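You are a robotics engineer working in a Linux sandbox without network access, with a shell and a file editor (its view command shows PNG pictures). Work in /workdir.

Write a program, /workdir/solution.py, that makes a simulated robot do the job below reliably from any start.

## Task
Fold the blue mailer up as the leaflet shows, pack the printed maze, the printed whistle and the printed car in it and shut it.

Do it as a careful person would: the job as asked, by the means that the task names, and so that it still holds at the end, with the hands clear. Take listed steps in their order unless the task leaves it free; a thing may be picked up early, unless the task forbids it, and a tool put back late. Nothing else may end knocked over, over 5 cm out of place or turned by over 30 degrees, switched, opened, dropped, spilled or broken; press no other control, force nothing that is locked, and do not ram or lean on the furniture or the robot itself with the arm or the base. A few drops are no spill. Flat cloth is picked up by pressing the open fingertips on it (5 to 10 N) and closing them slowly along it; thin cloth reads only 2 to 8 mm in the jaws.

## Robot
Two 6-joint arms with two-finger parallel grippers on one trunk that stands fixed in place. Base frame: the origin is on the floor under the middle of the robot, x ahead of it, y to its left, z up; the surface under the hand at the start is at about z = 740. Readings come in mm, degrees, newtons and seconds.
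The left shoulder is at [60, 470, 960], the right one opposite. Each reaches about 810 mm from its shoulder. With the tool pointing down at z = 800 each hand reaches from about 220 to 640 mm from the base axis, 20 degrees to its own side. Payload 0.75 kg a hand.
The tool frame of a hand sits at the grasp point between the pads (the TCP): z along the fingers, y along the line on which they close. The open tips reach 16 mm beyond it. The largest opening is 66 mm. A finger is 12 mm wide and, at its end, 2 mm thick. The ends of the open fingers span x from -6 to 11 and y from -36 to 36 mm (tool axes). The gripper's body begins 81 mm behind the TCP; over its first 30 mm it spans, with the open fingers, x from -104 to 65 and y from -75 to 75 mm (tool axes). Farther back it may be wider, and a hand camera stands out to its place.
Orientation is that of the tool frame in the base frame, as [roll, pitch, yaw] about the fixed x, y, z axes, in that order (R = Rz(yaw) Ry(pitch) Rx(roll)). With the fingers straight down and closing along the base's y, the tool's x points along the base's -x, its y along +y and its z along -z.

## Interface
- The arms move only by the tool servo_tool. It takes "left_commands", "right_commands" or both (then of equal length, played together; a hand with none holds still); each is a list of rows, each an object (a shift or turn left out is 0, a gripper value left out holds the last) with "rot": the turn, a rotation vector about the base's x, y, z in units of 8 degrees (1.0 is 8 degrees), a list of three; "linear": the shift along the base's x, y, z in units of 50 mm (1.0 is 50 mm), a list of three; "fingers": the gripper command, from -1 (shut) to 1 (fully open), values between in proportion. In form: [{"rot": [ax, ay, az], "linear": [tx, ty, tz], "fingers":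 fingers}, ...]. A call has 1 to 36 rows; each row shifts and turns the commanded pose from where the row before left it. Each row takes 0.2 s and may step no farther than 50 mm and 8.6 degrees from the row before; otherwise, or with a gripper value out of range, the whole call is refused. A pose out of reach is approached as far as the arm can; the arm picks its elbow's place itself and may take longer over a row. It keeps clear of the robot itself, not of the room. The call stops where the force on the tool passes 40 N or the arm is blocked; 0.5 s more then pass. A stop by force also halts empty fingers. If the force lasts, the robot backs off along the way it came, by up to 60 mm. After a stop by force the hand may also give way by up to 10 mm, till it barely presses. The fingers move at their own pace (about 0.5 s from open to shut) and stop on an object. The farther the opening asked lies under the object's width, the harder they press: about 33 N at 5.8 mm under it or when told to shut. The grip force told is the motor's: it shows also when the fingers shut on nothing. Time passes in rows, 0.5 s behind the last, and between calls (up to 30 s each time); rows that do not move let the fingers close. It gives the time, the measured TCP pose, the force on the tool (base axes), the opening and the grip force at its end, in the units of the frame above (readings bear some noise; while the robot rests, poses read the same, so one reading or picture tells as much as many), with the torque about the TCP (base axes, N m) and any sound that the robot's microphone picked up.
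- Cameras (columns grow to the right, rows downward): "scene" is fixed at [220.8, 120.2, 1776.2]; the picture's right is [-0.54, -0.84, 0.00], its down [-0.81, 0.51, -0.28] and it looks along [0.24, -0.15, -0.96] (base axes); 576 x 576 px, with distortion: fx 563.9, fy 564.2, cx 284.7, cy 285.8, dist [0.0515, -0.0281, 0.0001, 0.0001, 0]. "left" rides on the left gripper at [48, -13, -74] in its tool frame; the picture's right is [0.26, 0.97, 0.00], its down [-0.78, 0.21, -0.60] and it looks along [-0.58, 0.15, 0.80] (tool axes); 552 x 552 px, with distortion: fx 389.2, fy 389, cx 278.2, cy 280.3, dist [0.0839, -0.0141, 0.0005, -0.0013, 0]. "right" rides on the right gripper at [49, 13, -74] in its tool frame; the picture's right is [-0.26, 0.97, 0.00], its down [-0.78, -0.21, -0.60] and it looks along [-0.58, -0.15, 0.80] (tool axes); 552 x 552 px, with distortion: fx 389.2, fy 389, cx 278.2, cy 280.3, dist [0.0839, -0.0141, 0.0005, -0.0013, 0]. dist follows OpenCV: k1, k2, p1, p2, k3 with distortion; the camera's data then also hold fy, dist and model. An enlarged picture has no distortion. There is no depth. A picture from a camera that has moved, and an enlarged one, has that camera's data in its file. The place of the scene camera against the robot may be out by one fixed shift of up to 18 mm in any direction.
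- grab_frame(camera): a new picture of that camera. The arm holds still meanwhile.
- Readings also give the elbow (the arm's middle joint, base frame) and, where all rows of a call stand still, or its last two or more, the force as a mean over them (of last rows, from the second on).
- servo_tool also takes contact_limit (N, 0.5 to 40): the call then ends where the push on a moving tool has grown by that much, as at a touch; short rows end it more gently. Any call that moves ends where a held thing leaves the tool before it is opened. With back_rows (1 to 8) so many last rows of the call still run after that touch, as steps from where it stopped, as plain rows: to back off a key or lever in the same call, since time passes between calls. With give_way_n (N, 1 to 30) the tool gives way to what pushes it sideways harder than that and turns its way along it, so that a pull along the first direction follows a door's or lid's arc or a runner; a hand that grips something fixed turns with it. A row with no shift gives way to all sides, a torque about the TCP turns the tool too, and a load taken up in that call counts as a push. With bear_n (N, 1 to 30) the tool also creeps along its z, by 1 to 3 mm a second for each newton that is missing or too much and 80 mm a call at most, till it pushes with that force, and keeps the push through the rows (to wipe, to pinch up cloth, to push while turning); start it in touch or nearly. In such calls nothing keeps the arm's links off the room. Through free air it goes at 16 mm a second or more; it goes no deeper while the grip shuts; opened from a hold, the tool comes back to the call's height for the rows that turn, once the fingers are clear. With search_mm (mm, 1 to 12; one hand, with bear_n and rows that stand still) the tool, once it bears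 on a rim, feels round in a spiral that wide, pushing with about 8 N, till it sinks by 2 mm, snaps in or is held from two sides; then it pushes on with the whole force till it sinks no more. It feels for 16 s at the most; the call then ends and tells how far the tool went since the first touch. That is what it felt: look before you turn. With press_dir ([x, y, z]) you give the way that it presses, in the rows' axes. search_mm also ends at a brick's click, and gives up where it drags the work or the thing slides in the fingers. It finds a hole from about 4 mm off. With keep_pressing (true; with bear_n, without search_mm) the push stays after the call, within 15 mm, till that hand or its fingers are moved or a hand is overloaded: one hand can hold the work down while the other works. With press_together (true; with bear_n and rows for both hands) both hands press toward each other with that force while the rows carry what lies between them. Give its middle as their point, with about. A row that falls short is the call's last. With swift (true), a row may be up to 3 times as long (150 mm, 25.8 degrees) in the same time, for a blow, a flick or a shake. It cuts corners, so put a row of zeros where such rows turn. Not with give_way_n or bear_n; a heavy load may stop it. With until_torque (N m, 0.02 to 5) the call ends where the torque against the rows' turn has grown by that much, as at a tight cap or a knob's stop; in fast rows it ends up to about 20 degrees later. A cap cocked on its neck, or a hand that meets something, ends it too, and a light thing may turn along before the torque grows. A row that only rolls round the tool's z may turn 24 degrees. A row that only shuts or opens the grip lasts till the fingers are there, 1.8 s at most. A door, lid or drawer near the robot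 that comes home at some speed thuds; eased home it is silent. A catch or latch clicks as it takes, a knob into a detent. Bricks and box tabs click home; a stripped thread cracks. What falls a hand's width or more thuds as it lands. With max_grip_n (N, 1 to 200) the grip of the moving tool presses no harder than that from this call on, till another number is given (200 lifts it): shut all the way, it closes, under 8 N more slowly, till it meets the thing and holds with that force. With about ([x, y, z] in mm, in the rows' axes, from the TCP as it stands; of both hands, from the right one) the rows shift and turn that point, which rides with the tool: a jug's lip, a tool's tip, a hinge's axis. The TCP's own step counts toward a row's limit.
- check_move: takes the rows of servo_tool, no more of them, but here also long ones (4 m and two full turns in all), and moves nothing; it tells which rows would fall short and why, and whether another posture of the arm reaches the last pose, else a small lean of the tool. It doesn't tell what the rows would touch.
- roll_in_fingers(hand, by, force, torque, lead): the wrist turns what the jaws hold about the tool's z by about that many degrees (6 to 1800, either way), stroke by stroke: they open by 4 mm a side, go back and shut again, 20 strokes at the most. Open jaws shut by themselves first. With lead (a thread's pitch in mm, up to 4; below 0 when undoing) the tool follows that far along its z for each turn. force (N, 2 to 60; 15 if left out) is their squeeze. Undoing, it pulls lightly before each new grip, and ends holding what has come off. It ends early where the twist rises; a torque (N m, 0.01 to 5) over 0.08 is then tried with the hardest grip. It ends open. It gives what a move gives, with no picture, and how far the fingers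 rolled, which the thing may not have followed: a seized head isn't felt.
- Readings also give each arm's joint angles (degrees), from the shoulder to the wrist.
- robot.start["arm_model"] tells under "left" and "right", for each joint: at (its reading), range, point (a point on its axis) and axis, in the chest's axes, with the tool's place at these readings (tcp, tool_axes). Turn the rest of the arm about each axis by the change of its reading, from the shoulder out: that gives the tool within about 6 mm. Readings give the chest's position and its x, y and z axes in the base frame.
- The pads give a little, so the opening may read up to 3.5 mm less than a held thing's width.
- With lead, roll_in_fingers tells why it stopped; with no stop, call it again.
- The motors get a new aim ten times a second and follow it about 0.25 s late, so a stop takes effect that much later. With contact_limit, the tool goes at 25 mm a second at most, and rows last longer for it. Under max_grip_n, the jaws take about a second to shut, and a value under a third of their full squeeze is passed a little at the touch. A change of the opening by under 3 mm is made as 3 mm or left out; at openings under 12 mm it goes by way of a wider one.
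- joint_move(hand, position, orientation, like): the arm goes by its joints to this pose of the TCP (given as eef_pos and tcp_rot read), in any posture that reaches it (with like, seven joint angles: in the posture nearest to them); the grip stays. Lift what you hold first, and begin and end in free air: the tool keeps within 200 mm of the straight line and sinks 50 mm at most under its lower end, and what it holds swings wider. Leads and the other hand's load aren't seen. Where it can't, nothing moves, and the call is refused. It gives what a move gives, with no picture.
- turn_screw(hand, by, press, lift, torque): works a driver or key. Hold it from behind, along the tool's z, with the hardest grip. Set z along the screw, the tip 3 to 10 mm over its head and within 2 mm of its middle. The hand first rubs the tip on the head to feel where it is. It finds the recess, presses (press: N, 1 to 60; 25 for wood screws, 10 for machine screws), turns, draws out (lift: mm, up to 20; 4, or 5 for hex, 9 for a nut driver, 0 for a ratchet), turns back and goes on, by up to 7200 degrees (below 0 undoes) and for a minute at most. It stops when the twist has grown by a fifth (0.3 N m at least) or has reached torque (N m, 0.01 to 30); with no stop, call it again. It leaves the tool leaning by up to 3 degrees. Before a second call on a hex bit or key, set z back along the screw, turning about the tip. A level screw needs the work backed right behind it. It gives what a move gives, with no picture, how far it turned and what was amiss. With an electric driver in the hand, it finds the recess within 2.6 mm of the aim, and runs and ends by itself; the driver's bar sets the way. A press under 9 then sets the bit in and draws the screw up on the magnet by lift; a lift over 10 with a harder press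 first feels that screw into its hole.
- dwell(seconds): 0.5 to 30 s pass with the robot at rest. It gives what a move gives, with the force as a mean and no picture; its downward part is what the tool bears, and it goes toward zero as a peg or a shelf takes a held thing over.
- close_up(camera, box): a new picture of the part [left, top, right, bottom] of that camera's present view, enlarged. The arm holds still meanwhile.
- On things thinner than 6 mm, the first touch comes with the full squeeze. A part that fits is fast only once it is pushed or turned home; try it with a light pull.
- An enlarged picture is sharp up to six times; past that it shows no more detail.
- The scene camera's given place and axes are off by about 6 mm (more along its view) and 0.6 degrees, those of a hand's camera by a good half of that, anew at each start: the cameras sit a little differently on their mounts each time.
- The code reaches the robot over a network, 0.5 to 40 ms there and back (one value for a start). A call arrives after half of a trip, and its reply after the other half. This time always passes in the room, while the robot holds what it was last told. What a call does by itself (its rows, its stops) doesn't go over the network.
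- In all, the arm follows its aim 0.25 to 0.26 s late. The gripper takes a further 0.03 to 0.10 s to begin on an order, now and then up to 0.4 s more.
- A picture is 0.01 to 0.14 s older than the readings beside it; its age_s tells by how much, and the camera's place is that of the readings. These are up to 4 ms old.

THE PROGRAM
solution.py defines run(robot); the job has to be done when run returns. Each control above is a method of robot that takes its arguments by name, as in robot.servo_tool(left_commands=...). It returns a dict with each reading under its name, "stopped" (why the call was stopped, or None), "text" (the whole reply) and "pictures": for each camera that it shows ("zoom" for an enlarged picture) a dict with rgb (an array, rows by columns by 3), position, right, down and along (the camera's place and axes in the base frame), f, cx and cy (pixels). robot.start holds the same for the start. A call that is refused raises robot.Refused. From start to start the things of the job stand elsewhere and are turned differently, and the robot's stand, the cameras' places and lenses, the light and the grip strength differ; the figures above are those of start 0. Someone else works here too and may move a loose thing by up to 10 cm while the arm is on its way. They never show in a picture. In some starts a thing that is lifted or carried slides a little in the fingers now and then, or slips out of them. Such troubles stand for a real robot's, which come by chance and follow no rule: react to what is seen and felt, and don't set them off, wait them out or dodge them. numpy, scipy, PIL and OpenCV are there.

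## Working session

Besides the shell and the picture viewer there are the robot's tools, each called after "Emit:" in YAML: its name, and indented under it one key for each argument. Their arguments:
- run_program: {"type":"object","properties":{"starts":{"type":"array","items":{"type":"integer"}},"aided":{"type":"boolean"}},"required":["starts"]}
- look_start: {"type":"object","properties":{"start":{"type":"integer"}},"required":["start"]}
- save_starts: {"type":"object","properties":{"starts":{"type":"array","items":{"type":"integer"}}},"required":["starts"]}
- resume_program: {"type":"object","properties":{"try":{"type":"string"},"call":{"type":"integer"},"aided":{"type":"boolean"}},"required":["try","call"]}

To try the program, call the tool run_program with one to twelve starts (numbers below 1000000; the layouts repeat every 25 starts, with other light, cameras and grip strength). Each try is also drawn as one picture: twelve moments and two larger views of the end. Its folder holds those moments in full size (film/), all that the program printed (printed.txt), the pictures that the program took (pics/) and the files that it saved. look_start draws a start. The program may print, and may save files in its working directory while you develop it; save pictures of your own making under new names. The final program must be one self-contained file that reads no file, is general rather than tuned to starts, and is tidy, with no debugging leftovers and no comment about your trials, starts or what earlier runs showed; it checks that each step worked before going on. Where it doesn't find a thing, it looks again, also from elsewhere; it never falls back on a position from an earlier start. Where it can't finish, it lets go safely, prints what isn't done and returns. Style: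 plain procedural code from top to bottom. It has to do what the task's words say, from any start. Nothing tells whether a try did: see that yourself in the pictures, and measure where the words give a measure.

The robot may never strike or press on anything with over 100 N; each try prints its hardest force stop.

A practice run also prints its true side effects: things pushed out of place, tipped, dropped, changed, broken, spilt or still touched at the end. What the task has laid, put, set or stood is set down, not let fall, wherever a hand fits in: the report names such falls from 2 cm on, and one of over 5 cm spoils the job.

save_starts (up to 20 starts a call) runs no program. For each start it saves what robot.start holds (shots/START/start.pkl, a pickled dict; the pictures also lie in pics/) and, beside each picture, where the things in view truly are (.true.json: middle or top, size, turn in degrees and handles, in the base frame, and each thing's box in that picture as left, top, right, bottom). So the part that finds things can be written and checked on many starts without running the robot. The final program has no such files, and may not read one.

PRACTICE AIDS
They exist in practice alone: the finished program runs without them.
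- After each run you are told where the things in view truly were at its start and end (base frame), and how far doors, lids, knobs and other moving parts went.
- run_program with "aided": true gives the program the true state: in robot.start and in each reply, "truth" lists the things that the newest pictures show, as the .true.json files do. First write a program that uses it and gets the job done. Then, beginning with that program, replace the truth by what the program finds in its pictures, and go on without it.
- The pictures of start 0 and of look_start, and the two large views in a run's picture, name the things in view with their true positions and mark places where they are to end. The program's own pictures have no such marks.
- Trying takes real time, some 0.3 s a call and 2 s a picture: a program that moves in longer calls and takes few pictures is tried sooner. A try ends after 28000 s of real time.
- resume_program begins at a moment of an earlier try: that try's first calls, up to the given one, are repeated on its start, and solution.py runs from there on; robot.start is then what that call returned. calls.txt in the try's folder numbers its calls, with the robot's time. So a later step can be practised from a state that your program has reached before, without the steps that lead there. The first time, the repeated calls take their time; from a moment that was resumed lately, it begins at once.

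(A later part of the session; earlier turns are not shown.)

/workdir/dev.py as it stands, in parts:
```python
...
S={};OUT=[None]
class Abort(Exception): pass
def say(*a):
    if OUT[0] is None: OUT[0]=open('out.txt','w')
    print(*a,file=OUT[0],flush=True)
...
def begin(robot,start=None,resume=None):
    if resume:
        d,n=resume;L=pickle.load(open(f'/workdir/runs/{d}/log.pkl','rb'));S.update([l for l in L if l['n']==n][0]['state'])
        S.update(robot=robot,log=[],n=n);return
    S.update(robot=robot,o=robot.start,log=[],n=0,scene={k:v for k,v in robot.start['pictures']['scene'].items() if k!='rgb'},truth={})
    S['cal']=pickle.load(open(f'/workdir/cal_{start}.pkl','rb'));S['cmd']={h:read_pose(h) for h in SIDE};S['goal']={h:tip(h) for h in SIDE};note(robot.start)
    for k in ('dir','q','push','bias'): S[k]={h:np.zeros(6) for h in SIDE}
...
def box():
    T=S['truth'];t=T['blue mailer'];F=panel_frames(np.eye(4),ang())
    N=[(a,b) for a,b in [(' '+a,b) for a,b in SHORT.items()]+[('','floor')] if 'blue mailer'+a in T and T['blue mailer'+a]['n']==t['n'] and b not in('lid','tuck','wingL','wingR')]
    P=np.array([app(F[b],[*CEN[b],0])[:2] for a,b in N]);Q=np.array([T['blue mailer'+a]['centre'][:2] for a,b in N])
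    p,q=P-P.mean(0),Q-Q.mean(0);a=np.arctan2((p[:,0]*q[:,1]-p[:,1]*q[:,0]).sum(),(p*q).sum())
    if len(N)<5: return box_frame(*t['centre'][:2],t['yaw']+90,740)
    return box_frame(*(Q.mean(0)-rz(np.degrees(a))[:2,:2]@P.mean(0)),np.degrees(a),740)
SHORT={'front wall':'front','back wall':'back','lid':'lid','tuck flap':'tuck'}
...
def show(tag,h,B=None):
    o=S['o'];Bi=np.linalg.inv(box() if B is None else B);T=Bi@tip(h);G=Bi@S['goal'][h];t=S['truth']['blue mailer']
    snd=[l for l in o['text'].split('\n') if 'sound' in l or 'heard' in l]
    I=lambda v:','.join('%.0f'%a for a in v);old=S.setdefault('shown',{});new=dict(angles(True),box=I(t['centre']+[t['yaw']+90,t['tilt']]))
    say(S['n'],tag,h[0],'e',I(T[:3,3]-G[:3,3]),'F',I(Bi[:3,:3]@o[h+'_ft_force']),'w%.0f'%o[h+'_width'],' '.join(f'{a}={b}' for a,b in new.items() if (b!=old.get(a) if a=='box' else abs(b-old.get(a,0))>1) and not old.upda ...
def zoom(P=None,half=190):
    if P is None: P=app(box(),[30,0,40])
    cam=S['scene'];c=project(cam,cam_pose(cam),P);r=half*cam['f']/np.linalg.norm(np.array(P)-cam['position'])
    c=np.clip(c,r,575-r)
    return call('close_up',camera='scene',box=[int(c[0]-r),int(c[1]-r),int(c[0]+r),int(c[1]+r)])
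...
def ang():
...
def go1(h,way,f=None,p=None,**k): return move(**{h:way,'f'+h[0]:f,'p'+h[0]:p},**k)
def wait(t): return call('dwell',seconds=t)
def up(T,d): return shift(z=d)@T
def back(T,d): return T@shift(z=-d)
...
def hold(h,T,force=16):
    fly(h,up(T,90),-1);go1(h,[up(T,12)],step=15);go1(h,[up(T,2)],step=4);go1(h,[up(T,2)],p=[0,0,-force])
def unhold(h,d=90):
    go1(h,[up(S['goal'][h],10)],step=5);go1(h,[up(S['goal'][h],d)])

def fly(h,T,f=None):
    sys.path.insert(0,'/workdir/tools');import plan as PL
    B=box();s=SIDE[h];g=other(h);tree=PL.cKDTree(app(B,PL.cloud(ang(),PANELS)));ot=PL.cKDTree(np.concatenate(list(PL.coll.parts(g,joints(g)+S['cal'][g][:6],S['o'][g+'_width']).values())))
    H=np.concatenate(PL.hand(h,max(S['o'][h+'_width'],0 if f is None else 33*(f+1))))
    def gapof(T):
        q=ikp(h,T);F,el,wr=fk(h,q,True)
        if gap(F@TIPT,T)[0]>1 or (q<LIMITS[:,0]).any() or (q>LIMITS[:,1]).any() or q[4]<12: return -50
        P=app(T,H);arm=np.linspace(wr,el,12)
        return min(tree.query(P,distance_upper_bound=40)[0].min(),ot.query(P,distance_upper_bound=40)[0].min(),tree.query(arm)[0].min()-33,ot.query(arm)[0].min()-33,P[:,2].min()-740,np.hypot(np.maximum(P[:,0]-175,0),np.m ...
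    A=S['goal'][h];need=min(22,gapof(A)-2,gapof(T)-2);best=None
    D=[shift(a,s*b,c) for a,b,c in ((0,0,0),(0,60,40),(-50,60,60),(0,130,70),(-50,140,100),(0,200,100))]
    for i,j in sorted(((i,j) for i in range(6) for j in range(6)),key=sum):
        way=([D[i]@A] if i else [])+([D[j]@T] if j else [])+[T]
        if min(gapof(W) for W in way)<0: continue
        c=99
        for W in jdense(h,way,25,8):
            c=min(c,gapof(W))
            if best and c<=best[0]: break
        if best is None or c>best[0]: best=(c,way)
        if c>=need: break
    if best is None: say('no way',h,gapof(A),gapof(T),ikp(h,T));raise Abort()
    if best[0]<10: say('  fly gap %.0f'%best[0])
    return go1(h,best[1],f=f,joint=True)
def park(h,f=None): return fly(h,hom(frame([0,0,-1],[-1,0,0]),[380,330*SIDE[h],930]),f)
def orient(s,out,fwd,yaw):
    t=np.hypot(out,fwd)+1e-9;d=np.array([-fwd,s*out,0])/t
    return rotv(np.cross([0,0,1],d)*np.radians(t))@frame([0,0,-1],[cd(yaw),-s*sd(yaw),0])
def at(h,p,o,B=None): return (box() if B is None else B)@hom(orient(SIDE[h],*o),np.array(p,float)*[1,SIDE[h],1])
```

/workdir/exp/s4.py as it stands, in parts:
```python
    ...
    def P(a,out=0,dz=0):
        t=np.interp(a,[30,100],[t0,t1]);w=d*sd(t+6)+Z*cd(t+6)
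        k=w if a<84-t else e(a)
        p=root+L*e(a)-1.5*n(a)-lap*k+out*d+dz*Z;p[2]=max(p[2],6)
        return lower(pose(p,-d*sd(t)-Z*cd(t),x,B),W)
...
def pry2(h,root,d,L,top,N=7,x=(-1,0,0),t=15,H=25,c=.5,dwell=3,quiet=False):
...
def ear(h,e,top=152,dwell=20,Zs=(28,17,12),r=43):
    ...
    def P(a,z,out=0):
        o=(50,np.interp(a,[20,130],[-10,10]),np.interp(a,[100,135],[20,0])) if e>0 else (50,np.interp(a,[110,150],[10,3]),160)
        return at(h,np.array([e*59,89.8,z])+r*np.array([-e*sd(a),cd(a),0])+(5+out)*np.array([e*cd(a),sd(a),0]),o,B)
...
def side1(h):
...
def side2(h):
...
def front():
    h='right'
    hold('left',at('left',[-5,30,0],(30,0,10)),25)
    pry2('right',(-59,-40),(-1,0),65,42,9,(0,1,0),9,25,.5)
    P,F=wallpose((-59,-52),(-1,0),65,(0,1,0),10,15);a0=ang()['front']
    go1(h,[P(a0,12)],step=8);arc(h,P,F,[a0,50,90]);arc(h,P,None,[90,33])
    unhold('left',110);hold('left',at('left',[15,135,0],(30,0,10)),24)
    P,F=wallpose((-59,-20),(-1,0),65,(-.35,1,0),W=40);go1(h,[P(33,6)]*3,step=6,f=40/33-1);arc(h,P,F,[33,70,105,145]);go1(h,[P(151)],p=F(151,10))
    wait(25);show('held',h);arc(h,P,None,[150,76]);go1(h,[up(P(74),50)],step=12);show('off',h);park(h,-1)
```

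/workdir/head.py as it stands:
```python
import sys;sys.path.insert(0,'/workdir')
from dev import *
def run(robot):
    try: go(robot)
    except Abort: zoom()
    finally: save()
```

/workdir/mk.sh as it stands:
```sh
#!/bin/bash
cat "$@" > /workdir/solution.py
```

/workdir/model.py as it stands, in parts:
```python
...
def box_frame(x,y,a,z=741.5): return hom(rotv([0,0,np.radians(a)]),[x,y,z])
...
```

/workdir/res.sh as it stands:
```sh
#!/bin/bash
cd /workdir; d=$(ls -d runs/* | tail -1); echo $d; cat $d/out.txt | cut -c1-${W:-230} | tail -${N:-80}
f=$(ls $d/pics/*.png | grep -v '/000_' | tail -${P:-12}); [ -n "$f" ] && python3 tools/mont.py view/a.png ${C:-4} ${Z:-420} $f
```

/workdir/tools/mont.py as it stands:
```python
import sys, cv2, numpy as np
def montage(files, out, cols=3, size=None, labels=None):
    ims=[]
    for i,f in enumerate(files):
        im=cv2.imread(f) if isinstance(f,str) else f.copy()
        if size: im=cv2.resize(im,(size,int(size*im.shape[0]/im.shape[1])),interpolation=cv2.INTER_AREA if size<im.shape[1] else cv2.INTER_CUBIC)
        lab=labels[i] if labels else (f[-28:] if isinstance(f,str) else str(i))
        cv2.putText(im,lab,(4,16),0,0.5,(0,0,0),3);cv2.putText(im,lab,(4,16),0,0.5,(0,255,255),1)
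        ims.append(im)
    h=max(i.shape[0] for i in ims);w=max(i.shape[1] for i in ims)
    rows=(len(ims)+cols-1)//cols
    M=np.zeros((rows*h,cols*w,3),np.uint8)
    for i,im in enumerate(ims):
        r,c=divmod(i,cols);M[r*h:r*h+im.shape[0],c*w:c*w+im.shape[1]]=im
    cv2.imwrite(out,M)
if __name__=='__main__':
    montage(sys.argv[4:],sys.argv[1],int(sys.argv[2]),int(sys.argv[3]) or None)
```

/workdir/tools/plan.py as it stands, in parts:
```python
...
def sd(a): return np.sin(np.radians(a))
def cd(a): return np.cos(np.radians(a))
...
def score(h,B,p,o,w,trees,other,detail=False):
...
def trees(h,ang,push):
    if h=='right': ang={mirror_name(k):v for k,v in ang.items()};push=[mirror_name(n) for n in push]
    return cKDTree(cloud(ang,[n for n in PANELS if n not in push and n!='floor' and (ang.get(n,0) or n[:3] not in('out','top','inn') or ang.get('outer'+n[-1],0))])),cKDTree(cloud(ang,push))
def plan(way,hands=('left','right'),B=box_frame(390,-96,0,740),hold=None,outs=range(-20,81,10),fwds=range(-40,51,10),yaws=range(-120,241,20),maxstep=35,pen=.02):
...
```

```bash
cd /workdir; cat > /tmp/p2.py <<'E'
import sys;sys.path.insert(0,'/workdir/tools')
from plan import *
B=box_frame(390,-96,0,740)
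def search(states,us,vs,hands,O,w=0,top=6):
    TR={h:[trees(h,a,['tuck']) for a in states] for h in hands};R=[]
    for u in us:
      for v in vs:
        for o in O:
            m=min(score(h,B,(u,v,3),o,w,t,None)[0] for h in hands for t in TR[h])
            R.append((m,u,v,o))
    R.sort(reverse=True)
    for m,u,v,o in R[:top]: print('%.1f'%m,u,v,o,' '.join('%s=%.0f'%kv for kv in score(hands[0],B,(u,v,3),o,w,TR[hands[0]][-1],None,True)[0].items()))
b=dict(front=88,back=88,lid=1,wingR=15,wingL=15,earFL=-12,earBL=-12)
search([dict(b,wingL=0),dict(b,front=50,wingL=0)],(-15,-10,-5,0),(25,35),('left',),[(a,b,c) for a in (25,30,35) for b in (0,5,10) for c in range(-30,31,10)])
print()
search([dict(b,wingL=0),dict(b,front=148,earFL=-25,wingL=0)],(20,30,40),(130,150,175),('left',),[(a,b,c) for a in (20,30,40) for b in (0,10) for c in range(-15,200,15)])
print()
search([b,dict(b,earFL=90,earBL=90,outerL=90,topL=90,innerL=90)],(-48,),(35,45,55),('left','right'),[(a,b,c) for a in (0,5,10,15,20) for b in (3,) for c in (80,90,100)],66)
E
python3 /tmp/p2.py
```

```text
14.3 0 35 (35, 5, -20) joint=15 table=16 trunk=77 body=15 finger=inf push=inf
14.2 0 35 (30, 5, -20) joint=15 table=17 trunk=77 body=14 finger=inf push=inf
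14.0 0 35 (25, 10, 0) joint=15 table=17 trunk=66 body=14 finger=inf push=inf
13.8 0 25 (25, 10, 0) joint=14 table=17 trunk=66 body=14 finger=inf push=inf
13.8 -5 35 (35, 0, -20) joint=15 table=16 trunk=85 body=14 finger=inf push=inf
13.5 0 25 (30, 10, 0) joint=15 table=16 trunk=66 body=14 finger=inf push=inf

15.0 40 175 (40, 0, 180) joint=23 table=16 trunk=190 body=inf finger=inf push=inf
15.0 40 175 (30, 0, 195) joint=23 table=17 trunk=188 body=inf finger=inf push=inf
15.0 40 175 (30, 0, 135) joint=23 table=16 trunk=184 body=inf finger=inf push=inf
15.0 40 175 (30, 0, 120) joint=23 table=16 trunk=175 body=inf finger=inf push=inf
15.0 40 175 (30, 0, 105) joint=23 table=16 trunk=172 body=inf finger=inf push=inf
15.0 40 175 (30, 0, 90) joint=23 table=17 trunk=174 body=inf finger=inf push=inf

10.3 -48 35 (10, 3, 100) joint=10 table=18 trunk=78 body=inf finger=14 push=inf
8.6 -48 45 (5, 3, 100) joint=9 table=20 trunk=78 body=inf finger=11 push=inf
7.2 -48 35 (15, 3, 100) joint=14 table=17 trunk=78 body=15 finger=7 push=inf
6.4 -48 55 (0, 3, 100) joint=6 table=21 trunk=78 body=inf finger=9 push=inf
6.3 -48 35 (10, 3, 90) joint=10 table=19 trunk=80 body=inf finger=6 push=inf
6.0 -48 35 (5, 3, 100) joint=6 table=20 trunk=78 body=inf finger=inf push=inf
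```

```bash
cd /workdir; python3 - <<'E'
s=open('exp/s4.py').read()
s=s.replace("hold('left',at('left',[-5,30,0],(30,0,10)),25)","hold('left',at('left',[0,32,0],(32,5,-20)),25)")
s=s.replace("hold('left',at('left',[15,135,0],(30,0,10)),24)","hold('left',at('left',[30,150,0],(30,0,180)),24)")
s=s.replace("go1(h,[P(151)],p=F(151,10))","go1(h,[P(150)],p=[0,0,-10])")
s+='''
def hold3(h,force=22):
    T=at(h,[-48,35,2],(10,3,100));fly(h,up(T,95),1);go1(h,[up(T,12)],step=15);go1(h,[up(T,2)],step=4);go1(h,[up(T,2)],p=[0,0,-force]);show('hold',h)
'''
open('exp/s4.py','w').write(s)
E
cat > exp/e19.py <<'E'
def go(robot):
    begin(robot,resume=('039_start3',63));h='right'
    front();show('front',h)
    ear(h,-1);ear(h,1);hold3(h);h='left';unhold(h);ear(h,-1);ear(h,1);park(h);show('end',h);zoom()
E
./mk.sh head.py exp/s4.py exp/e19.py
```

```text
(no output)
```

Emit:
resume_program:
  try: "039_start3"
  call: 63
  aided: true

```text
start 3: the program ran to its end; ended at 388 s after 65 calls; force stops 0; side effects: order box front is still touched; picture: runs/042_start3/film.png
truly, at the start (base frame, mm): blue mailer middle [325.0, -43.0, 741.0], turned -85.0 degrees; printed maze middle [397.0, 268.0, 748.0], turned -177.0 degrees; blue mailer inside top [329.0, -43.0, 743.0], turned -85.0 degrees; printed whistle middle [603.0, 107.0, 748.0], turned -79.0 degrees; printed car middle [510.0, 215.0, 749.0], turned -163.0 degrees; blue mailer back wall middle [417.0, -36.0, 741.0], turned to -0.0 degrees (shut 90.0, open 0.0); blue mailer right outer wall middle [336.0, -169.0, 741.0], turned to -0.0 degrees (shut 90.0, open 0.0); blue mailer front wall middle [234.0, -51.0, 741.0], turned to 0.0 degrees (shut 90.0, open 0.0); blue mailer right back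 ear middle [425.0, -152.0, 741.0], turned to 0.0 degrees (shut 90.0, open 0.0); blue mailer left outer wall middle [315.0, 82.0, 741.0], turned to -0.0 degrees (shut 90.0, open 0.0); blue mailer right wall top middle [339.0, -205.0, 741.0], turned to 0.0 degrees (shut 90.0, open 0.0); blue mailer left back ear middle [406.0, 80.0, 741.0], turned to 0.0 degrees (shut 90.0, open 0.0); blue mailer right front ear middle [245.0, -167.0, 741.0], turned to -0.0 degrees (shut 90.0, open 0.0); blue mailer lid middle [506.0, -29.0, 741.0], turned to -0.0 degrees (shut 90.0, open 0.0); blue mailer left front ear middle [226.0, 65.0, 741.0], turned to -0.0 degrees (shut 90.0, open 0.0); blue mailer right lid wing middle [515.0, -134.0, 741.0], turned to 0.0 degrees (shut 90.0, open 0.0)
truly, at the end (base frame, mm): blue mailer middle [425.0, -126.0, 741.0], turned -102.0 degrees; printed maze middle [397.0, 268.0, 748.0], turned -177.0 degrees; printed whistle middle [603.0, 107.0, 748.0], turned -79.0 degrees; printed car middle [510.0, 215.0, 749.0], turned -163.0 degrees; blue mailer front wall middle [365.0, -113.0, 774.0], turned to 86.0 degrees (shut 90.0, open 0.0); blue mailer right front ear middle [372.0, -204.0, 774.0], turned to 94.5 degrees (shut 90.0, open 0.0); blue mailer left front ear middle [384.0, 1.0, 772.0], turned to -12.7 degrees (shut 90.0, open 0.0); blue mailer right outer wall middle [398.0, -249.0, 741.0], turned to -0.0 degrees (shut 90.0, open 0.0); blue mailer right back ear middle [445.0, -221.0, 778.0], turned to 91.9 degrees (shut 90.0, open 0.0); blue mailer left inner wall middle [467.0, 67.0, 742.0], turned to 0.1 degrees (shut 90.0, open 0.0); blue mailer left wall top middle [460.0, 32.0, 742.0], turned to 1.0 degrees (shut 90.0, open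 0.0); blue mailer back wall middle [489.0, -140.0, 773.0], turned to 77.8 degrees (shut 90.0, open 0.0); blue mailer left outer wall middle [452.0, -3.0, 742.0], turned to 0.0 degrees (shut 90.0, open 0.0); blue mailer right wall top middle [391.0, -284.0, 742.0], turned to 0.4 degrees (shut 90.0, open 0.0); transfer tape middle [285.0, 230.0, 750.0], turned -99.0 degrees; blue mailer right inner wall middle [383.0, -319.0, 742.0], turned to -0.0 degrees (shut 90.0, open 0.0)
truly, parts that move: blue mailer back wall turns from 90 (shut) to 0 (open) degrees: -0 at the start, -0 to 87.2 on the way, 77.8 at the end; blue mailer right outer wall turns from 90 (shut) to 0 (open) degrees: -0 at the start, -0 to 0.3 on the way, -0 at the end; blue mailer front wall turns from 90 (shut) to 0 (open) degrees: 0 at the start, 0 to 149.9 on the way, 86 at the end; blue mailer right back ear turns from 90 (shut) to 0 (open) degrees: 0 at the start, -12.1 to 153.9 on the way, 91.9 at the end; blue mailer left outer wall turns from 90 (shut) to 0 (open) degrees: -0 at the start, -0.1 to 1.2 on the way, 0 at the end; blue mailer right wall top turns from 90 (shut) to 0 (open) degrees: 0 at the start, 0 to 0.7 on the way, 0.4 at the end; blue mailer left back ear turns from 90 (shut) to 0 (open) degrees: 0 at the start, -12.1 to 0 on the way, -11.9 at the end; blue mailer right front ear turns from 90 (shut) to 0 (open) degrees: -0 at the start, -34.4 to 158.4 on the way, 94.5 at the end
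```

```bash
cd /workdir; ./res.sh
```

```text
runs/042_start3
  close 70 r.cube/other.housing=14
  close 71 r.cube/other.housing=14
  close 72 r.cube/other.housing=15
74 in N=9 H=25 c=0.5 t=9 r e -1,1,1 F -21,-8,7 w66 back=86 box=387,-94,741,1,0
75 up r e -4,-1,-3 F -11,0,-4 w66 front=35 box=389,-93,741,2,0
78 off r e -2,-0,0 F 7,7,-4 w66 front=15
80 arc r e -6,3,1 F -9,-4,-4 w66 front=45
81 arc r e -2,2,2 F -11,-6,2 w66 front=87
82 arc r e -2,-0,-1 F 1,2,4 w66 front=42
90 arc r e 1,1,1 F -1,1,-5 w40 front=71 box=387,-91,744,2,1
91 arc r e -1,1,-1 F -9,-7,3 w41 front=103 box=388,-91,742,3,1
92 arc r e -3,0,3 F -14,-10,11 w41 front=139 earFL=-5 earFR=-3 box=389,-91,741,3,0
94 held r e -0,1,-1 F -3,-2,14 w39 front=149 earFL=-34 earFR=-34 box=390,-90,741,3,0
95 arc r e -2,-0,-1 F 6,8,-5 w40 front=89 earFL=-17 earFR=-17 box=390,-90,742,3,0
96 off r e -3,1,-1 F -0,-0,-6 w40 
97 front r e -3,0,-1 F 9,4,-1 w0 
100 ear50 r e -2,-0,-3 F -7,-4,5 w0 earFR=42
101 ear100 r e -1,-1,-1 F -5,-5,4 w0 front=87 earFR=99
102 ear152 r e -0,0,-0 F -6,-4,5 w0 front=82 earFR=158
103 held r e 1,3,-1 F -1,-0,2 w0 box=389,-90,742,3,0
  close 104 r.rail/innerR=3 r.rail/table=7
105 off r e -2,2,-1 F 6,3,-7 w0 earFR=94
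108 ear50 r e 0,-1,-1 F 9,-0,-6 w0 earBR=47
109 ear100 r e -2,-1,-2 F 7,1,-7 w0 earBR=97
110 ear152 r e -2,-0,-2 F -7,-5,5 w0 back=79 earBR=151
111 held r e -1,1,-3 F -2,-0,3 w0 earBR=153
113 off r e -3,0,-2 F 8,2,-7 w0 earBR=92
117 hold r e -4,1,-1 F 2,3,30 w66 
122 ear50 l e 2,1,-1 F -6,5,4 w0 earFL=-10 box=417,-105,742,-7,0
123 ear100 l e 0,1,-1 F -6,6,4 w0 front=84 back=77 box=425,-125,741,-11,0
124 ear152 l e 1,-0,1 F -6,5,4 w0 front=86 earFL=-12 box=425,-126,741,-12,0
125 held l e 1,-3,1 F -3,1,3 w0 
  close 126 l.rail/table=7
127 off l e 0,0,-1 F 6,-5,-5 w0 
no way left 40 -50 [ 27.1  76.6  16.   51.1  85.7 171.5]
```

```bash
cd /workdir; cat > /tmp/p1.py <<'E'
import sys;sys.path.insert(0,'/workdir/tools')
from plan import *
e=int(sys.argv[1]);n='earBL' if e>0 else 'earFL';wall='back' if e>0 else 'front'
base=dict(front=89,back=89,lid=1,wingL=8,wingR=8,earFL=-12,earBL=-12,earFR=-12,earBR=-12)
base['earBL' if e<0 else 'earFL']=-12 if e>0 else 92
def jawf(gap,w0=56):
    def f(R,c,s):
        y=R[:,1]*np.sign(R[0,1])*e
        w=w0 if gap is None else (60.5+gap-e*c[0])/max(e*y[0],.01)
        if e*y[0]<.8 or (gap is not None and gap<3 and abs((c+w*y)[1])>82): return 0,c+[0,0,-500]
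        return min(w,66),c+min(w,66)/2*y
    return f
for z,r in eval(sys.argv[2]):
    way=[]
    for a,gap in ((-20,None),(20,None),(55,None),(85,16),(110,8),(130,1),(158,0)):
        p=np.array([e*59,89.8,z])+r*np.array([-e*sd(a),cd(a),0])+(5 if a<60 else 3)*np.array([e*cd(a),sd(a),0])
        way.append((p,jawf(gap),dict(base,**{n:a}),[n]+([wall] if gap is not None and gap<3 else [])))
    print(z,r);plan(way,hold=None,outs=range(0,86,5) if e>0 else range(-10,41,5),fwds=range(-30,31,10),yaws=range(-130,-49,10) if e>0 else range(50,131,10))
E
python3 /tmp/p1.py 1 "((30,32),(38,32),(45,32),(45,26))" > /tmp/o1 & python3 /tmp/p1.py -1 "((16,38),(30,38))" > /tmp/o2; wait; cat /tmp/o1 /tmp/o2 | tr '\n' ' ' | sed 's/ *feasible//g; s/best/\//g; s/ \[\([ -]*[0-9]* *[0-9]* *[0-9]*\)\] \[/\n[\1] [/g'
```

```text
30 32 204 / 14 251 / 12 220 / 15 152 / 15 93 / 11 37 / 8 16 / 3 cost 8.7
[ 75 118  30] [  60   10 -100] push=14 | 
[ 53 122  30] [  60   10 -110] push=12 | push=12
[ 36 112  30] [  60   10 -110]  | 
[27 96 30] [  60   10 -120]  | 
[28 82 30] [  60    0 -120] table=12 body=10 finger=13 | table=12 finger=13
[33 72 30] [  65    0 -120] joint=12 table=9 body=8 finger=11 | table=9 body=13 finger=11
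[44 61 30] [  70    0 -120] joint=9 table=4 body=12 finger=3 push=11 | table=4 finger=3 push=10 38 32 251 / 15 284 / 14 259 / 15 203 / 15 131 / 15 61 / 9 26 / 8 cost 4.7
[ 75 118  38] [  65   10 -110]  | 
[ 53 122  38] [  65   10 -110] push=13 | push=13
[ 36 112  38] [  65   10 -110]  | 
[27 96 38] [  65   10 -110]  | 
[28 82 38] [  65   10 -120] body=13 finger=14 | body=13 finger=14
[33 72 38] [  70   10 -120] table=10 body=10 | table=9 body=10
[44 61 38] [  65   30 -130] joint=11 table=9 body=8 finger=10 push=11 | joint=10 table=9 body=8 finger=10 push=11 45 32 280 / 15 310 / 15 303 / 15 230 / 15 163 / 15 80 / 12 46 / 8 cost 3.4
[ 75 118  45] [  55    0 -120]  | 
[ 53 122  45] [  55    0 -120]  | 
[ 36 112  45] [  55    0 -120]  | 
[27 96 45] [  60   10 -120]  | 
[28 82 45] [  65   10 -120] finger=14 | finger=14
[33 72 45] [  70   10 -120] body=13 | body=12
[44 61 45] [  75   10 -120] joint=12 table=11 body=8 finger=11 push=11 | table=11 body=10 finger=11 push=10 45 26 255 / 15 290 / 14 274 / 15 222 / 15 161 / 15 80 / 12 62 / 11 cost 3.4
[ 73 113  45] [  65   10 -110]  | 
[ 55 116  45] [  70   10 -110] table=13 push=11 | table=13 push=11
[ 41 109  45] [  65   10 -110]  | 
[33 95 45] [  65   10 -110]  | 
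[34 84 45] [  65   10 -110] finger=13 | finger=13
[37 75 45] [  70   10 -110] finger=12 | finger=12
[46 67 45] [  70   20 -130] body=12 finger=12 push=13 | body=11 finger=12 push=13 16 38 283 / 15 328 / 14 279 / 14 241 / 15 196 / 11 179 / 11 219 / 11 cost 4.1
[-77 124  16] [ 40 -10  90] push=14 | 
[-51 127  16] [40  0 90] joint=12 push=11 | push=11
[-31 116  16] [40  0 90] joint=13 push=13 | push=13
[-21  96  16] [40  0 90] joint=14 | 
[-22  80  16] [ 40   0 100] joint=14 finger=11 | finger=11
[-28  68  16] [ 40   0 100] joint=14 finger=11 push=14 | finger=11 push=14
[-42  56  16] [ 40   0 100] joint=13 push=10 | push=10 30 38 291 / 15 345 / 14 303 / 15 265 / 15 226 / 13 190 / 13 219 / 11 cost 3.2
[-77 124  30] [ 40 -10  90] push=14 | 
[-51 127  30] [ 40   0 100] joint=13 push=12 | push=12
[-31 116  30] [ 40   0 100] joint=14 push=14 | push=14
[-21  96  30] [ 40   0 100]  | 
[-22  80  30] [ 40   0 100] finger=12 | finger=12
[-28  68  30] [ 40   0 100] finger=14 push=13 | finger=14 push=13
[-42  56  30] [40  0 90] joint=14 push=11 | push=11 
```

```bash
cd /workdir; python3 - <<'E'
s=open('exp/s4.py').read()
s=s.replace("[-48,35,2],(10,3,100)","[-48,35,2],(10,-5,95)")
s+='''
def nip2(h,e,top=156,dwell=15):
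    B=box();s=SIDE[h]
    def P(a,out=0,gap=None):
        I=lambda A,V:np.interp(a,A,V)
        o=(I([85,150],[65,68]),I([110,150],[10,22]),I([55,150],[-110,-126])) if e>0 else (32,0,95)
        z=I([20,150],[41,37]) if e>0 else I([20,150],[28,22]);r=I([55,120],[44,31 if e>0 else 36])
        p=np.array([e*59,s*89.8,z])+r*np.array([-e*sd(a),s*cd(a),0])+(I([55,85],[5,3])+out)*np.array([e*cd(a),s*sd(a),0])
        R=orient(s,*o);y=R[:,1]*np.sign(R[0,1])*e
        w=min(60,(60.5+(I([85,112,128,140],[20,8,0,-1.5]) if gap is None else gap)-e*p[0])/(e*y[0])) if a>=85 else 60
        return B@hom(R,p+w/2*y),w
    def run(A,tag,**k):
        W=[P(a,**k) for a in A];go1(h,[w[0] for w in W],f=lambda i,n:W[min(i,len(W)-1)][1]/33-1,step=40,turn=8);show(tag,h)
    T=P(-24,10)[0];fly(h,back(T,70),60/33-1);go1(h,[T],step=12)
    run(np.linspace(-24,55,14),'ear55');run(np.linspace(55,110,10),'ear110');run(np.linspace(110,top,12),'eartop')
    wait(dwell);show('held',h);zoom(app(B,[e*40,s*80,40]),130)
    run([top]*3,'open',gap=8);run(np.linspace(top,85,10),'out',gap=10);go1(h,[back(P(85,4,10)[0],100)],step=15);show('off',h)
'''
open('exp/s4.py','w').write(s)
E
cat > exp/e19.py <<'E'
def go(robot):
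    begin(robot,resume=('042_start3',97));h='right'
    nip2(h,-1);nip2(h,1);hold3(h);h='left';unhold(h);nip2(h,-1);nip2(h,1);park(h);show('end',h);zoom()
E
./mk.sh head.py exp/s4.py exp/e19.py
```

```text
(no output)
```

Emit:
resume_program:
  try: "042_start3"
  call: 97
  aided: true

```text
start 3: the program ran to its end; ended at 271 s after 5 calls; force stops 1, the hardest at 40 N; side effects: order box right front ear is still touched; order box left side is still touched; picture: runs/043_start3/film.png
truly, at the start (base frame, mm): blue mailer middle [325.0, -43.0, 741.0], turned -85.0 degrees; printed maze middle [397.0, 268.0, 748.0], turned -177.0 degrees; blue mailer inside top [329.0, -43.0, 743.0], turned -85.0 degrees; printed whistle middle [603.0, 107.0, 748.0], turned -79.0 degrees; printed car middle [510.0, 215.0, 749.0], turned -163.0 degrees; blue mailer back wall middle [417.0, -36.0, 741.0], turned to -0.0 degrees (shut 90.0, open 0.0); blue mailer right outer wall middle [336.0, -169.0, 741.0], turned to -0.0 degrees (shut 90.0, open 0.0); blue mailer front wall middle [234.0, -51.0, 741.0], turned to 0.0 degrees (shut 90.0, open 0.0); blue mailer right back ear middle [425.0, -152.0, 741.0], turned to 0.0 degrees (shut 90.0, open 0.0); blue mailer left outer wall middle [315.0, 82.0, 741.0], turned to -0.0 degrees (shut 90.0, open 0.0); blue mailer right wall top middle [339.0, -205.0, 741.0], turned to 0.0 degrees (shut 90.0, open 0.0); blue mailer left back ear middle [406.0, 80.0, 741.0], turned to 0.0 degrees (shut 90.0, open 0.0); blue mailer right front ear middle [245.0, -167.0, 741.0], turned to -0.0 degrees (shut 90.0, open 0.0); blue mailer lid middle [506.0, -29.0, 741.0], turned to -0.0 degrees (shut 90.0, open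 0.0); blue mailer left front ear middle [226.0, 65.0, 741.0], turned to -0.0 degrees (shut 90.0, open 0.0); blue mailer right lid wing middle [515.0, -134.0, 741.0], turned to 0.0 degrees (shut 90.0, open 0.0)
truly, at the end (base frame, mm): blue mailer middle [406.0, -84.0, 746.0], turned -82.0 degrees; printed maze middle [397.0, 268.0, 748.0], turned -177.0 degrees; blue mailer inside top [410.0, -83.0, 747.0], turned -82.0 degrees; printed whistle middle [603.0, 107.0, 748.0], turned -79.0 degrees; printed car middle [510.0, 215.0, 749.0], turned -163.0 degrees; blue mailer left wall top middle [384.0, 77.0, 742.0], turned to 1.5 degrees (shut 90.0, open 0.0); blue mailer right front ear middle [385.0, -201.0, 774.0], turned to 22.4 degrees (shut 90.0, open 0.0); blue mailer left outer wall middle [389.0, 41.0, 741.0], turned to 2.4 degrees (shut 90.0, open 0.0); blue mailer left back ear middle [457.0, 41.0, 771.0], turned to -12.0 degrees (shut 90.0, open 0.0); blue mailer left inner wall middle [380.0, 111.0, 743.0], turned to 0.2 degrees (shut 90.0, open 0.0); blue mailer right outer wall middle [423.0, -208.0, 746.0], turned to -9.4 degrees (shut 90.0, open 0.0); blue mailer right wall top middle [428.0, -244.0, 742.0], turned to 5.4 degrees (shut 90.0, open 0.0); blue mailer left front ear middle [338.0, 24.0, 772.0], turned to -17.0 degrees (shut 90.0, open 0.0); blue mailer right inner wall middle [432.0, -279.0, 741.0], turned to 1.6 degrees (shut 90.0, open 0.0); blue mailer left lid wing middle [457.0, 36.0, 864.0], turned to 0.1 degrees (shut 90.0, open 0.0); blue mailer front wall middle [361.0, -89.0, 775.0], turned to 115.2 degrees (shut 90.0, open 0.0)
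truly, parts that move: blue mailer back wall turns from 90 (shut) to 0 (open) degrees: -0 at the start, -0 to 87.2 on the way, 85.7 at the end; blue mailer right outer wall turns from 90 (shut) to 0 (open) degrees: -0 at the start, -9.4 to 0.3 on the way, -9.4 at the end; blue mailer front wall turns from 90 (shut) to 0 (open) degrees: 0 at the start, 0 to 149.9 on the way, 115.2 at the end; blue mailer right back ear turns from 90 (shut) to 0 (open) degrees: 0 at the start, -12.1 to 0 on the way, -12.1 at the end; blue mailer left outer wall turns from 90 (shut) to 0 (open) degrees: -0 at the start, -0.1 to 2.4 on the way, 2.4 at the end; blue mailer right wall top turns from 90 (shut) to 0 (open) degrees: 0 at the start, 0 to 5.4 on the way, 5.4 at the end; blue mailer left back ear turns from 90 (shut) to 0 (open) degrees: 0 at the start, -12.1 to 0 on the way, -12 at the end; blue mailer right front ear turns from 90 (shut) to 0 (open) degrees: -0 at the start, -34.4 to 22.4 on the way, 22.4 at the end
```

```bash
cd /workdir; ./res.sh
```

```text
runs/043_start3
100 ear55 r e -4,-4,-3 F -15,-14,11 w59 front=112 outerR=-7 topR=4 earFR=21 box=395,-89,745,5,2
STOP stopped in row 6 (right hand): the force on the tool passed its limit at 40 N (the readings are from after the stop); the commanded pose is now the measured one
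```

```bash
cd /workdir; python3 - <<'E'
s=open('exp/s4.py').read()
s=s.replace("""T=P(-24,10)[0];fly(h,back(T,70),60/33-1);go1(h,[T],step=12)
    run(np.linspace(-24,55,14),'ear55');run(np.linspace(55,110,10),'ear110')""","""flick(h,e);T=P(45,6)[0];fly(h,back(T,80),60/33-1);go1(h,[T],step=12)
    run(np.linspace(45,110,12),'ear110')""")
s+='''
def flick(h,e,top=102):
    B=box()
    def P(a,out=0):
        o=(45,np.interp(a,[20,100],[-10,0]),20) if e>0 else (45,10,160)
        return at(h,np.array([e*59,89.8,np.interp(a,[40,top],[17,14])])+47*np.array([-e*sd(a),cd(a),0])+(5+out)*np.array([e*cd(a),sd(a),0]),o,B)
    fly(h,back(P(-24,10),70),-1);go1(h,[P(-24,10)],step=12)
    for a,b in ((-24,20),(20,55),(55,top)): go1(h,[P(c) for c in np.linspace(a,b,6)[1:]],step=6);show('flick%d'%b,h)
    wait(5);go1(h,[P(a) for a in np.linspace(top,50,5)]+[back(P(50,4),70)],step=10);show('off',h)
'''
open('exp/s4.py','w').write(s)
E
./mk.sh head.py exp/s4.py exp/e19.py
```

```text
(no output)
```

Emit:
resume_program:
  try: "042_start3"
  call: 97
  aided: true

```text
start 3: the program ran to its end; ended at 356 s after 29 calls; force stops 0; side effects: order box back is still touched; order box right back ear is still touched; order box right inner is still touched; order box left side is still touched; picture: runs/044_start3/film.png
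truly, at the start (base frame, mm): blue mailer middle [325.0, -43.0, 741.0], turned -85.0 degrees; printed maze middle [397.0, 268.0, 748.0], turned -177.0 degrees; blue mailer inside top [329.0, -43.0, 743.0], turned -85.0 degrees; printed whistle middle [603.0, 107.0, 748.0], turned -79.0 degrees; printed car middle [510.0, 215.0, 749.0], turned -163.0 degrees; blue mailer back wall middle [417.0, -36.0, 741.0], turned to -0.0 degrees (shut 90.0, open 0.0); blue mailer right outer wall middle [336.0, -169.0, 741.0], turned to -0.0 degrees (shut 90.0, open 0.0); blue mailer front wall middle [234.0, -51.0, 741.0], turned to 0.0 degrees (shut 90.0, open 0.0); blue mailer right back ear middle [425.0, -152.0, 741.0], turned to 0.0 degrees (shut 90.0, open 0.0); blue mailer left outer wall middle [315.0, 82.0, 741.0], turned to -0.0 degrees (shut 90.0, open 0.0); blue mailer right wall top middle [339.0, -205.0, 741.0], turned to 0.0 degrees (shut 90.0, open 0.0); blue mailer left back ear middle [406.0, 80.0, 741.0], turned to 0.0 degrees (shut 90.0, open 0.0); blue mailer right front ear middle [245.0, -167.0, 741.0], turned to -0.0 degrees (shut 90.0, open 0.0); blue mailer lid middle [506.0, -29.0, 741.0], turned to -0.0 degrees (shut 90.0, open 0.0); blue mailer left front ear middle [226.0, 65.0, 741.0], turned to -0.0 degrees (shut 90.0, open 0.0); blue mailer right lid wing middle [515.0, -134.0, 741.0], turned to 0.0 degrees (shut 90.0, open 0.0)
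truly, at the end (base frame, mm): blue mailer middle [389.0, -89.0, 747.0], turned -87.0 degrees; printed maze middle [397.0, 268.0, 748.0], turned -177.0 degrees; blue mailer inside top [393.0, -89.0, 749.0], turned -87.0 degrees; printed whistle middle [603.0, 107.0, 748.0], turned -79.0 degrees; printed car middle [510.0, 215.0, 749.0], turned -163.0 degrees; blue mailer right back ear middle [448.0, -149.0, 783.0], turned to 163.6 degrees (shut 90.0, open 0.0); blue mailer left wall top middle [381.0, 72.0, 742.0], turned to 1.5 degrees (shut 90.0, open 0.0); blue mailer left outer wall middle [383.0, 36.0, 741.0], turned to 3.4 degrees (shut 90.0, open 0.0); blue mailer left inner wall middle [379.0, 108.0, 742.0], turned to 0.2 degrees (shut 90.0, open 0.0); blue mailer left back ear middle [451.0, 32.0, 770.0], turned to -11.9 degrees (shut 90.0, open 0.0); blue mailer right outer wall middle [396.0, -215.0, 751.0], turned to -6.5 degrees (shut 90.0, open 0.0); blue mailer back wall middle [452.0, -84.0, 780.0], turned to 82.9 degrees (shut 90.0, open 0.0); blue mailer right front ear middle [357.0, -176.0, 787.0], turned to 96.3 degrees (shut 90.0, open 0.0); blue mailer right wall top middle [398.0, -251.0, 749.0], turned to -0.2 degrees (shut 90.0, open 0.0); blue mailer right lid wing middle [463.0, -183.0, 876.0], turned to 14.2 degrees (shut 90.0, open 0.0); blue mailer left front ear middle [313.0, 24.0, 770.0], turned to -16.9 degrees (shut 90.0, open 0.0)
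truly, parts that move: blue mailer back wall turns from 90 (shut) to 0 (open) degrees: -0 at the start, -0 to 86.7 on the way, 82.9 at the end; blue mailer right outer wall turns from 90 (shut) to 0 (open) degrees: -0 at the start, -6.5 to -0 on the way, -6.5 at the end; blue mailer front wall turns from 90 (shut) to 0 (open) degrees: 0 at the start, 0 to 90 on the way, 78.6 at the end; blue mailer right back ear turns from 90 (shut) to 0 (open) degrees: 0 at the start, -12 to 163.6 on the way, 163.6 at the end; blue mailer left outer wall turns from 90 (shut) to 0 (open) degrees: -0 at the start, -0.1 to 3.4 on the way, 3.4 at the end; blue mailer right wall top turns from 90 (shut) to 0 (open) degrees: 0 at the start, -0.2 to 0.4 on the way, -0.2 at the end; blue mailer left back ear turns from 90 (shut) to 0 (open) degrees: 0 at the start, -12 to 0 on the way, -11.9 at the end; blue mailer right front ear turns from 90 (shut) to 0 (open) degrees: -0 at the start, -17.1 to 160.6 on the way, 96.3 at the end
```

```bash
cd /workdir; ./res.sh
```

```text
runs/044_start3
100 flick20 r e -3,0,-3 F -6,-1,4 w0 earFR=14
101 flick55 r e -3,-0,-3 F -6,-3,4 w0 earFR=48
102 flick102 r e -1,-1,-2 F -5,-4,5 w0 earFR=102
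104 off r e -3,2,-1 F 6,2,-7 w0 earFR=59
107 ear110 r e -0,-1,-2 F -6,-6,4 w47 front=85 earFR=115
108 eartop r e 0,-0,-2 F 1,-1,2 w18 front=90 earFR=160 box=391,-90,742,4,0
109 held r e -0,1,-3 F 1,-1,1 w17 front=88 box=391,-90,742,3,0
111 open r e -1,-0,-2 F 8,4,-6 w27 front=79 earFR=157
112 out r e -3,1,-1 F 6,4,-6 w53 earFR=96
113 off r e -4,2,-1 F 9,4,-4 w53 
116 flick20 r e -1,0,-0 F 11,1,-5 w0 earBR=21
  close 117 r.rail/wingR=5
117 flick55 r e -0,-0,-0 F 9,1,-6 w0 earBR=53
118 flick102 r e -3,-2,-1 F 4,-0,0 w0 earBR=99
120 off r e -1,1,-0 F -2,1,-5 w0 earBR=57
124 ear110 r e -1,0,0 F -6,-2,5 w47 back=80 earBR=107 box=390,-90,742,3,0
  close 125 r.cube/table=6 r.cube/outerR=3 r.cube/topR=4
STOP stopped in row 12 (right hand): the held thing left the tool; the commanded pose is now the measured one
```

```bash
cd /workdir; cat > exp/e19.py <<'E'
def A(tag,*n): a=ang();say(S['n'],tag,*['%s=%.1f%s'%(k,a[k],'' if S['truth']['blue mailer '+{v:q for q,v in SHORT.items()}[k]]['n']==S['n'] else '?') for k in n])
def go(robot):
    begin(robot,resume=('042_start3',113));h='right';B=box()
    for e,w,o,v in ((1,'back',(62,-25,-90),72),(-1,'front',(20,25,90),40)):
        P=lambda a:at(h,[e*(59+3+52*cd(a)),v,53],o,B)
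        fly(h,back(P(66),60),-1);go1(h,[P(66)],step=12);A('start',w)
        for a in (84,88,91,94):
            go1(h,[P(a)],step=3);A('push %d'%a,w);go1(h,[P(70)],step=4);A('  rel',w);wait(10);A('  +10',w)
        go1(h,[back(P(66),70)])
    park(h);zoom()
E
./mk.sh head.py exp/s4.py exp/e19.py
```

```text
(no output)
```

Emit:
resume_program:
  try: "042_start3"
  call: 113
  aided: true

```text
start 3: the program ran to its end; ended at 417 s after 18 calls; force stops 0; side effects: order box left side is still touched; order box right dust is still touched; order box left dust is still touched; picture: runs/045_start3/film.png
truly, at the start (base frame, mm): blue mailer middle [325.0, -43.0, 741.0], turned -85.0 degrees; printed maze middle [397.0, 268.0, 748.0], turned -177.0 degrees; blue mailer inside top [329.0, -43.0, 743.0], turned -85.0 degrees; printed whistle middle [603.0, 107.0, 748.0], turned -79.0 degrees; printed car middle [510.0, 215.0, 749.0], turned -163.0 degrees; blue mailer back wall middle [417.0, -36.0, 741.0], turned to -0.0 degrees (shut 90.0, open 0.0); blue mailer right outer wall middle [336.0, -169.0, 741.0], turned to -0.0 degrees (shut 90.0, open 0.0); blue mailer front wall middle [234.0, -51.0, 741.0], turned to 0.0 degrees (shut 90.0, open 0.0); blue mailer right back ear middle [425.0, -152.0, 741.0], turned to 0.0 degrees (shut 90.0, open 0.0); blue mailer left outer wall middle [315.0, 82.0, 741.0], turned to -0.0 degrees (shut 90.0, open 0.0); blue mailer right wall top middle [339.0, -205.0, 741.0], turned to 0.0 degrees (shut 90.0, open 0.0); blue mailer left back ear middle [406.0, 80.0, 741.0], turned to 0.0 degrees (shut 90.0, open 0.0); blue mailer right front ear middle [245.0, -167.0, 741.0], turned to -0.0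 degrees (shut 90.0, open 0.0); blue mailer lid middle [506.0, -29.0, 741.0], turned to -0.0 degrees (shut 90.0, open 0.0); blue mailer left front ear middle [226.0, 65.0, 741.0], turned to -0.0 degrees (shut 90.0, open 0.0); blue mailer right lid wing middle [515.0, -134.0, 741.0], turned to 0.0 degrees (shut 90.0, open 0.0)
truly, at the end (base frame, mm): blue mailer middle [319.0, -65.0, 742.0], turned -115.0 degrees; printed maze middle [397.0, 268.0, 748.0], turned -177.0 degrees; blue mailer inside top [323.0, -67.0, 743.0], turned -115.0 degrees; printed whistle middle [603.0, 107.0, 748.0], turned -79.0 degrees; printed car middle [510.0, 215.0, 749.0], turned -163.0 degrees; blue mailer right lid wing middle [290.0, -164.0, 849.0], turned to 36.4 degrees (shut 90.0, open 0.0); blue mailer left wall top middle [387.0, 81.0, 741.0], turned to 1.5 degrees (shut 90.0, open 0.0); blue mailer left outer wall middle [372.0, 49.0, 741.0], turned to -0.1 degrees (shut 90.0, open 0.0); blue mailer left inner wall middle [402.0, 113.0, 742.0], turned to 0.1 degrees (shut 90.0, open 0.0); blue mailer left back ear middle [425.0, 13.0, 773.0], turned to -11.9 degrees (shut 90.0, open 0.0); blue mailer right back ear middle [310.0, -159.0, 772.0], turned to 92.1 degrees (shut 90.0, open 0.0); blue mailer right front ear middle [250.0, -130.0, 775.0], turned to 94.5 degrees (shut 90.0, open 0.0); blue mailer left front ear middle [305.0, 68.0, 772.0], turned to -16.4 degrees (shut 90.0, open 0.0); blue mailer lid middle [344.0, -77.0, 856.0], turned to 28.5 degrees (shut 90.0, open 0.0); blue mailer right outer wall middle [266.0, -180.0, 742.0], turned to 0.1 degrees (shut 90.0, open 0.0); blue mailer left lid wing middle [393.0, 16.0, 860.0], turned to -16.8 degrees (shut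 90.0, open 0.0)
truly, parts that move: blue mailer back wall turns from 90 (shut) to 0 (open) degrees: -0 at the start, -0 to 92.3 on the way, 87.6 at the end; blue mailer right outer wall turns from 90 (shut) to 0 (open) degrees: -0 at the start, -0 to 0.1 on the way, 0.1 at the end; blue mailer front wall turns from 90 (shut) to 0 (open) degrees: 0 at the start, 0 to 89.5 on the way, 82.8 at the end; blue mailer right back ear turns from 90 (shut) to 0 (open) degrees: 0 at the start, -12 to 153.9 on the way, 92.1 at the end; blue mailer left outer wall turns from 90 (shut) to 0 (open) degrees: -0 at the start, -0.1 to 0.4 on the way, -0.1 at the end; blue mailer right wall top turns from 90 (shut) to 0 (open) degrees: 0 at the start, 0 to 0.4 on the way, 0.3 at the end; blue mailer left back ear turns from 90 (shut) to 0 (open) degrees: 0 at the start, -12 to 0 on the way, -11.9 at the end; blue mailer right front ear turns from 90 (shut) to 0 (open) degrees: -0 at the start, -17.1 to 158.4 on the way, 94.5 at the end
```

```bash
cd /workdir; ./res.sh
```

```text
runs/045_start3
116 start back=79.9
117 push 84 back=87.0
118   rel back=87.0
119   +10 back=87.0
120 push 88 back=92.3
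121   rel back=87.6
122   +10 back=87.6
123 push 91 back=92.3
124   rel back=87.6
125   +10 back=87.6
126 push 94 back=92.3
127   rel back=87.6
128   +10 back=87.6
  fly gap 1
  close 130 r.housing/lid=3 r.housing/tuck=-0 r.housing/wingR=-1 r.rail/wingR=-1 r.body/wingR=-1 r.rail/lid=-1 r.cube/wingR=0
  close 131 r.rail/trunk=2 r.cube/tuck=3
```

```bash
cd /workdir
cat > /tmp/p1.py <<'E'
import sys;sys.path.insert(0,'/workdir/tools')
from plan import *
b=dict(front=90,back=90,lid=1,wingL=12,wingR=12,earFL=93,earBL=93,earFR=93,earBR=93)
e=int(sys.argv[1]);w='back' if e>0 else 'front'
for v,z in ((70,40),(70,50)) if e>0 else ((60,45),(70,40)):
    plan([((e*80,v,z),0,dict(b,**{w:76}),[w]),((e*62,v,z),0,b,[w])],hold=None,maxstep=1,yaws=range(-120,241,10))
E
python3 /tmp/p1.py 1 > /tmp/o1 & python3 /tmp/p1.py -1 > /tmp/o2; wait; cat /tmp/o1 /tmp/o2 | grep -v feas
```

```text
cost 15.7
[80 70 40] [-10  50 150] joint=0 body=12 finger=0 push=12 | body=12 finger=0 push=12
[62 70 40] [-10  50 150] joint=2 body=6 finger=2 push=13 | joint=13 body=6 finger=2 push=13
cost 13.3
[80 70 50] [-10  50 150] joint=1 finger=2 | finger=2
[62 70 50] [-10  50 150] joint=4 body=6 finger=2 | joint=14 body=11 finger=2
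cost 0.5
[-80  60  45] [  0  30 150]  | 
[-62  60  45] [  0  30 150]  | 
cost 0.8
[-80  70  40] [-10  30 190]  | 
[-62  70  40] [-10  30 190] joint=13 push=12 | push=12
```

```bash
cd /workdir; cat > /tmp/p1.py <<'E'
import sys;sys.path.insert(0,'/workdir/tools')
from plan import *
b=dict(front=90,back=90,lid=1,wingL=12,wingR=12,earFL=93,earBL=93,earFR=93,earBR=93)
w=['back','earBL','lid']
for v,z in eval(sys.argv[1]):
    plan([((82,v,z),0,dict(b,back=76),w),((64,v,z),0,b,w)],hold=None,maxstep=1,yaws=range(-130,241,10),fwds=range(-50,1,5),outs=range(20,80,5))
E
python3 /tmp/p1.py "((75,30),(75,40))" > /tmp/o1 & python3 /tmp/p1.py "((68,35),(68,45))" > /tmp/o2; wait; cat /tmp/o1 /tmp/o2 | grep -v feas
```

```text
cost 5.7
[82 75 30] [  70   -5 -100] joint=6 table=5 body=8 finger=7 push=13 | table=5 body=10 finger=7 push=13
[64 75 30] [  70   -5 -100] joint=8 table=5 finger=7 push=12 | table=5 finger=7 push=12
cost 4.8
[82 75 40] [ 70 -10 -70] joint=5 table=8 body=12 finger=6 | joint=11 table=8 body=12 finger=6
[64 75 40] [ 70 -10 -70] joint=7 table=8 finger=7 push=14 | joint=9 table=8 finger=7 push=14
cost 7.5
[82 68 35] [ 70  -5 -80] joint=6 table=5 body=3 finger=4 push=10 | joint=13 table=5 body=3 finger=4 push=10
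[64 68 35] [ 70  -5 -80] joint=8 table=5 body=5 finger=5 push=11 | joint=11 table=5 body=5 finger=5 push=10
cost 9.2
[82 68 45] [ 75 -10 -70] joint=3 table=4 finger=3 push=11 | joint=9 table=4 finger=3 push=10
[64 68 45] [ 75 -10 -70] joint=5 table=4 finger=4 push=11 | joint=7 table=4 finger=4 push=10
```

```bash
cd /workdir; cat > /tmp/p1.py <<'E'
import sys;sys.path.insert(0,'/workdir/tools')
from plan import *
b=dict(front=90,back=90,lid=1,wingL=1,wingR=12,earFL=93,earBL=93,earFR=93,earBR=93)
w=['wingL']
for v,z in eval(sys.argv[1]):
    plan([((108,v,z),0,dict(b,back=72),w),((58,v,z),0,dict(b,back=93),w)],hands=('left',),hold=None,maxstep=1,yaws=range(-130,241,10),fwds=range(-30,31,5),outs=range(20,90,5))
E
python3 /tmp/p1.py "((118,125),(110,110))" | grep -v feas
python3 - <<'E'
s=open('/workdir/dev.py').read()
s=s.replace("(0,200,100))]","(0,200,100),(-100,260,60))]").replace("for i in range(6) for j in range(6)","for i in range(7) for j in range(7)")
s=s.replace("if best[0]<10: say('  fly gap %.0f'%best[0])","if best[0]<10: say('  fly gap %.0f'%best[0])\n    if best[0]<4: raise Abort()")
open('/workdir/dev.py','w').write(s)
E
```

```text
cost 0.8
[108 118 125] [ 80 -10 110] joint=12 push=12
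[ 58 118 125] [ 80 -10 110] push=13
cost 1.3
[108 110 110] [ 70 -10 160] joint=13 push=12
[ 58 110 110] [ 70 -10 160] push=10
```

```bash
cd /workdir; cat >> exp/s4.py <<'E'
def nudge_walls(h):
    B=box();P=lambda u:at(h,[u,118,125],(75,-10,110),B)
    fly(h,back(P(108),50),-1);go1(h,[P(108),P(56)],step=8);show('nudgeB',h);go1(h,[P(85),back(P(85),60)],step=12);show('off',h)
    P=lambda u:at(h,[u,62,45],(5,28,150),B)
    fly(h,back(P(-84),50),-1);go1(h,[P(-84)],step=12);go1(h,[P(-62)],step=4);show('nudgeF',h);go1(h,[P(-75),back(P(-75),60)],step=12);show('off',h)
E
cat > exp/e19.py <<'E'
def go(robot):
    begin(robot,resume=('042_start3',113));h='right'
    hold3(h);h='left';unhold(h);ear(h,-1,148,15,(17,15,12),46);ear(h,1,148,15,(17,15,12),46);nudge_walls(h)
    pry2(h,(-10,158.4),(0,1),70.9,36,7,-U,15,22,.5,10);side1(h);side2(h)
E
./mk.sh head.py exp/s4.py exp/e19.py
```

```text
(no output)
```

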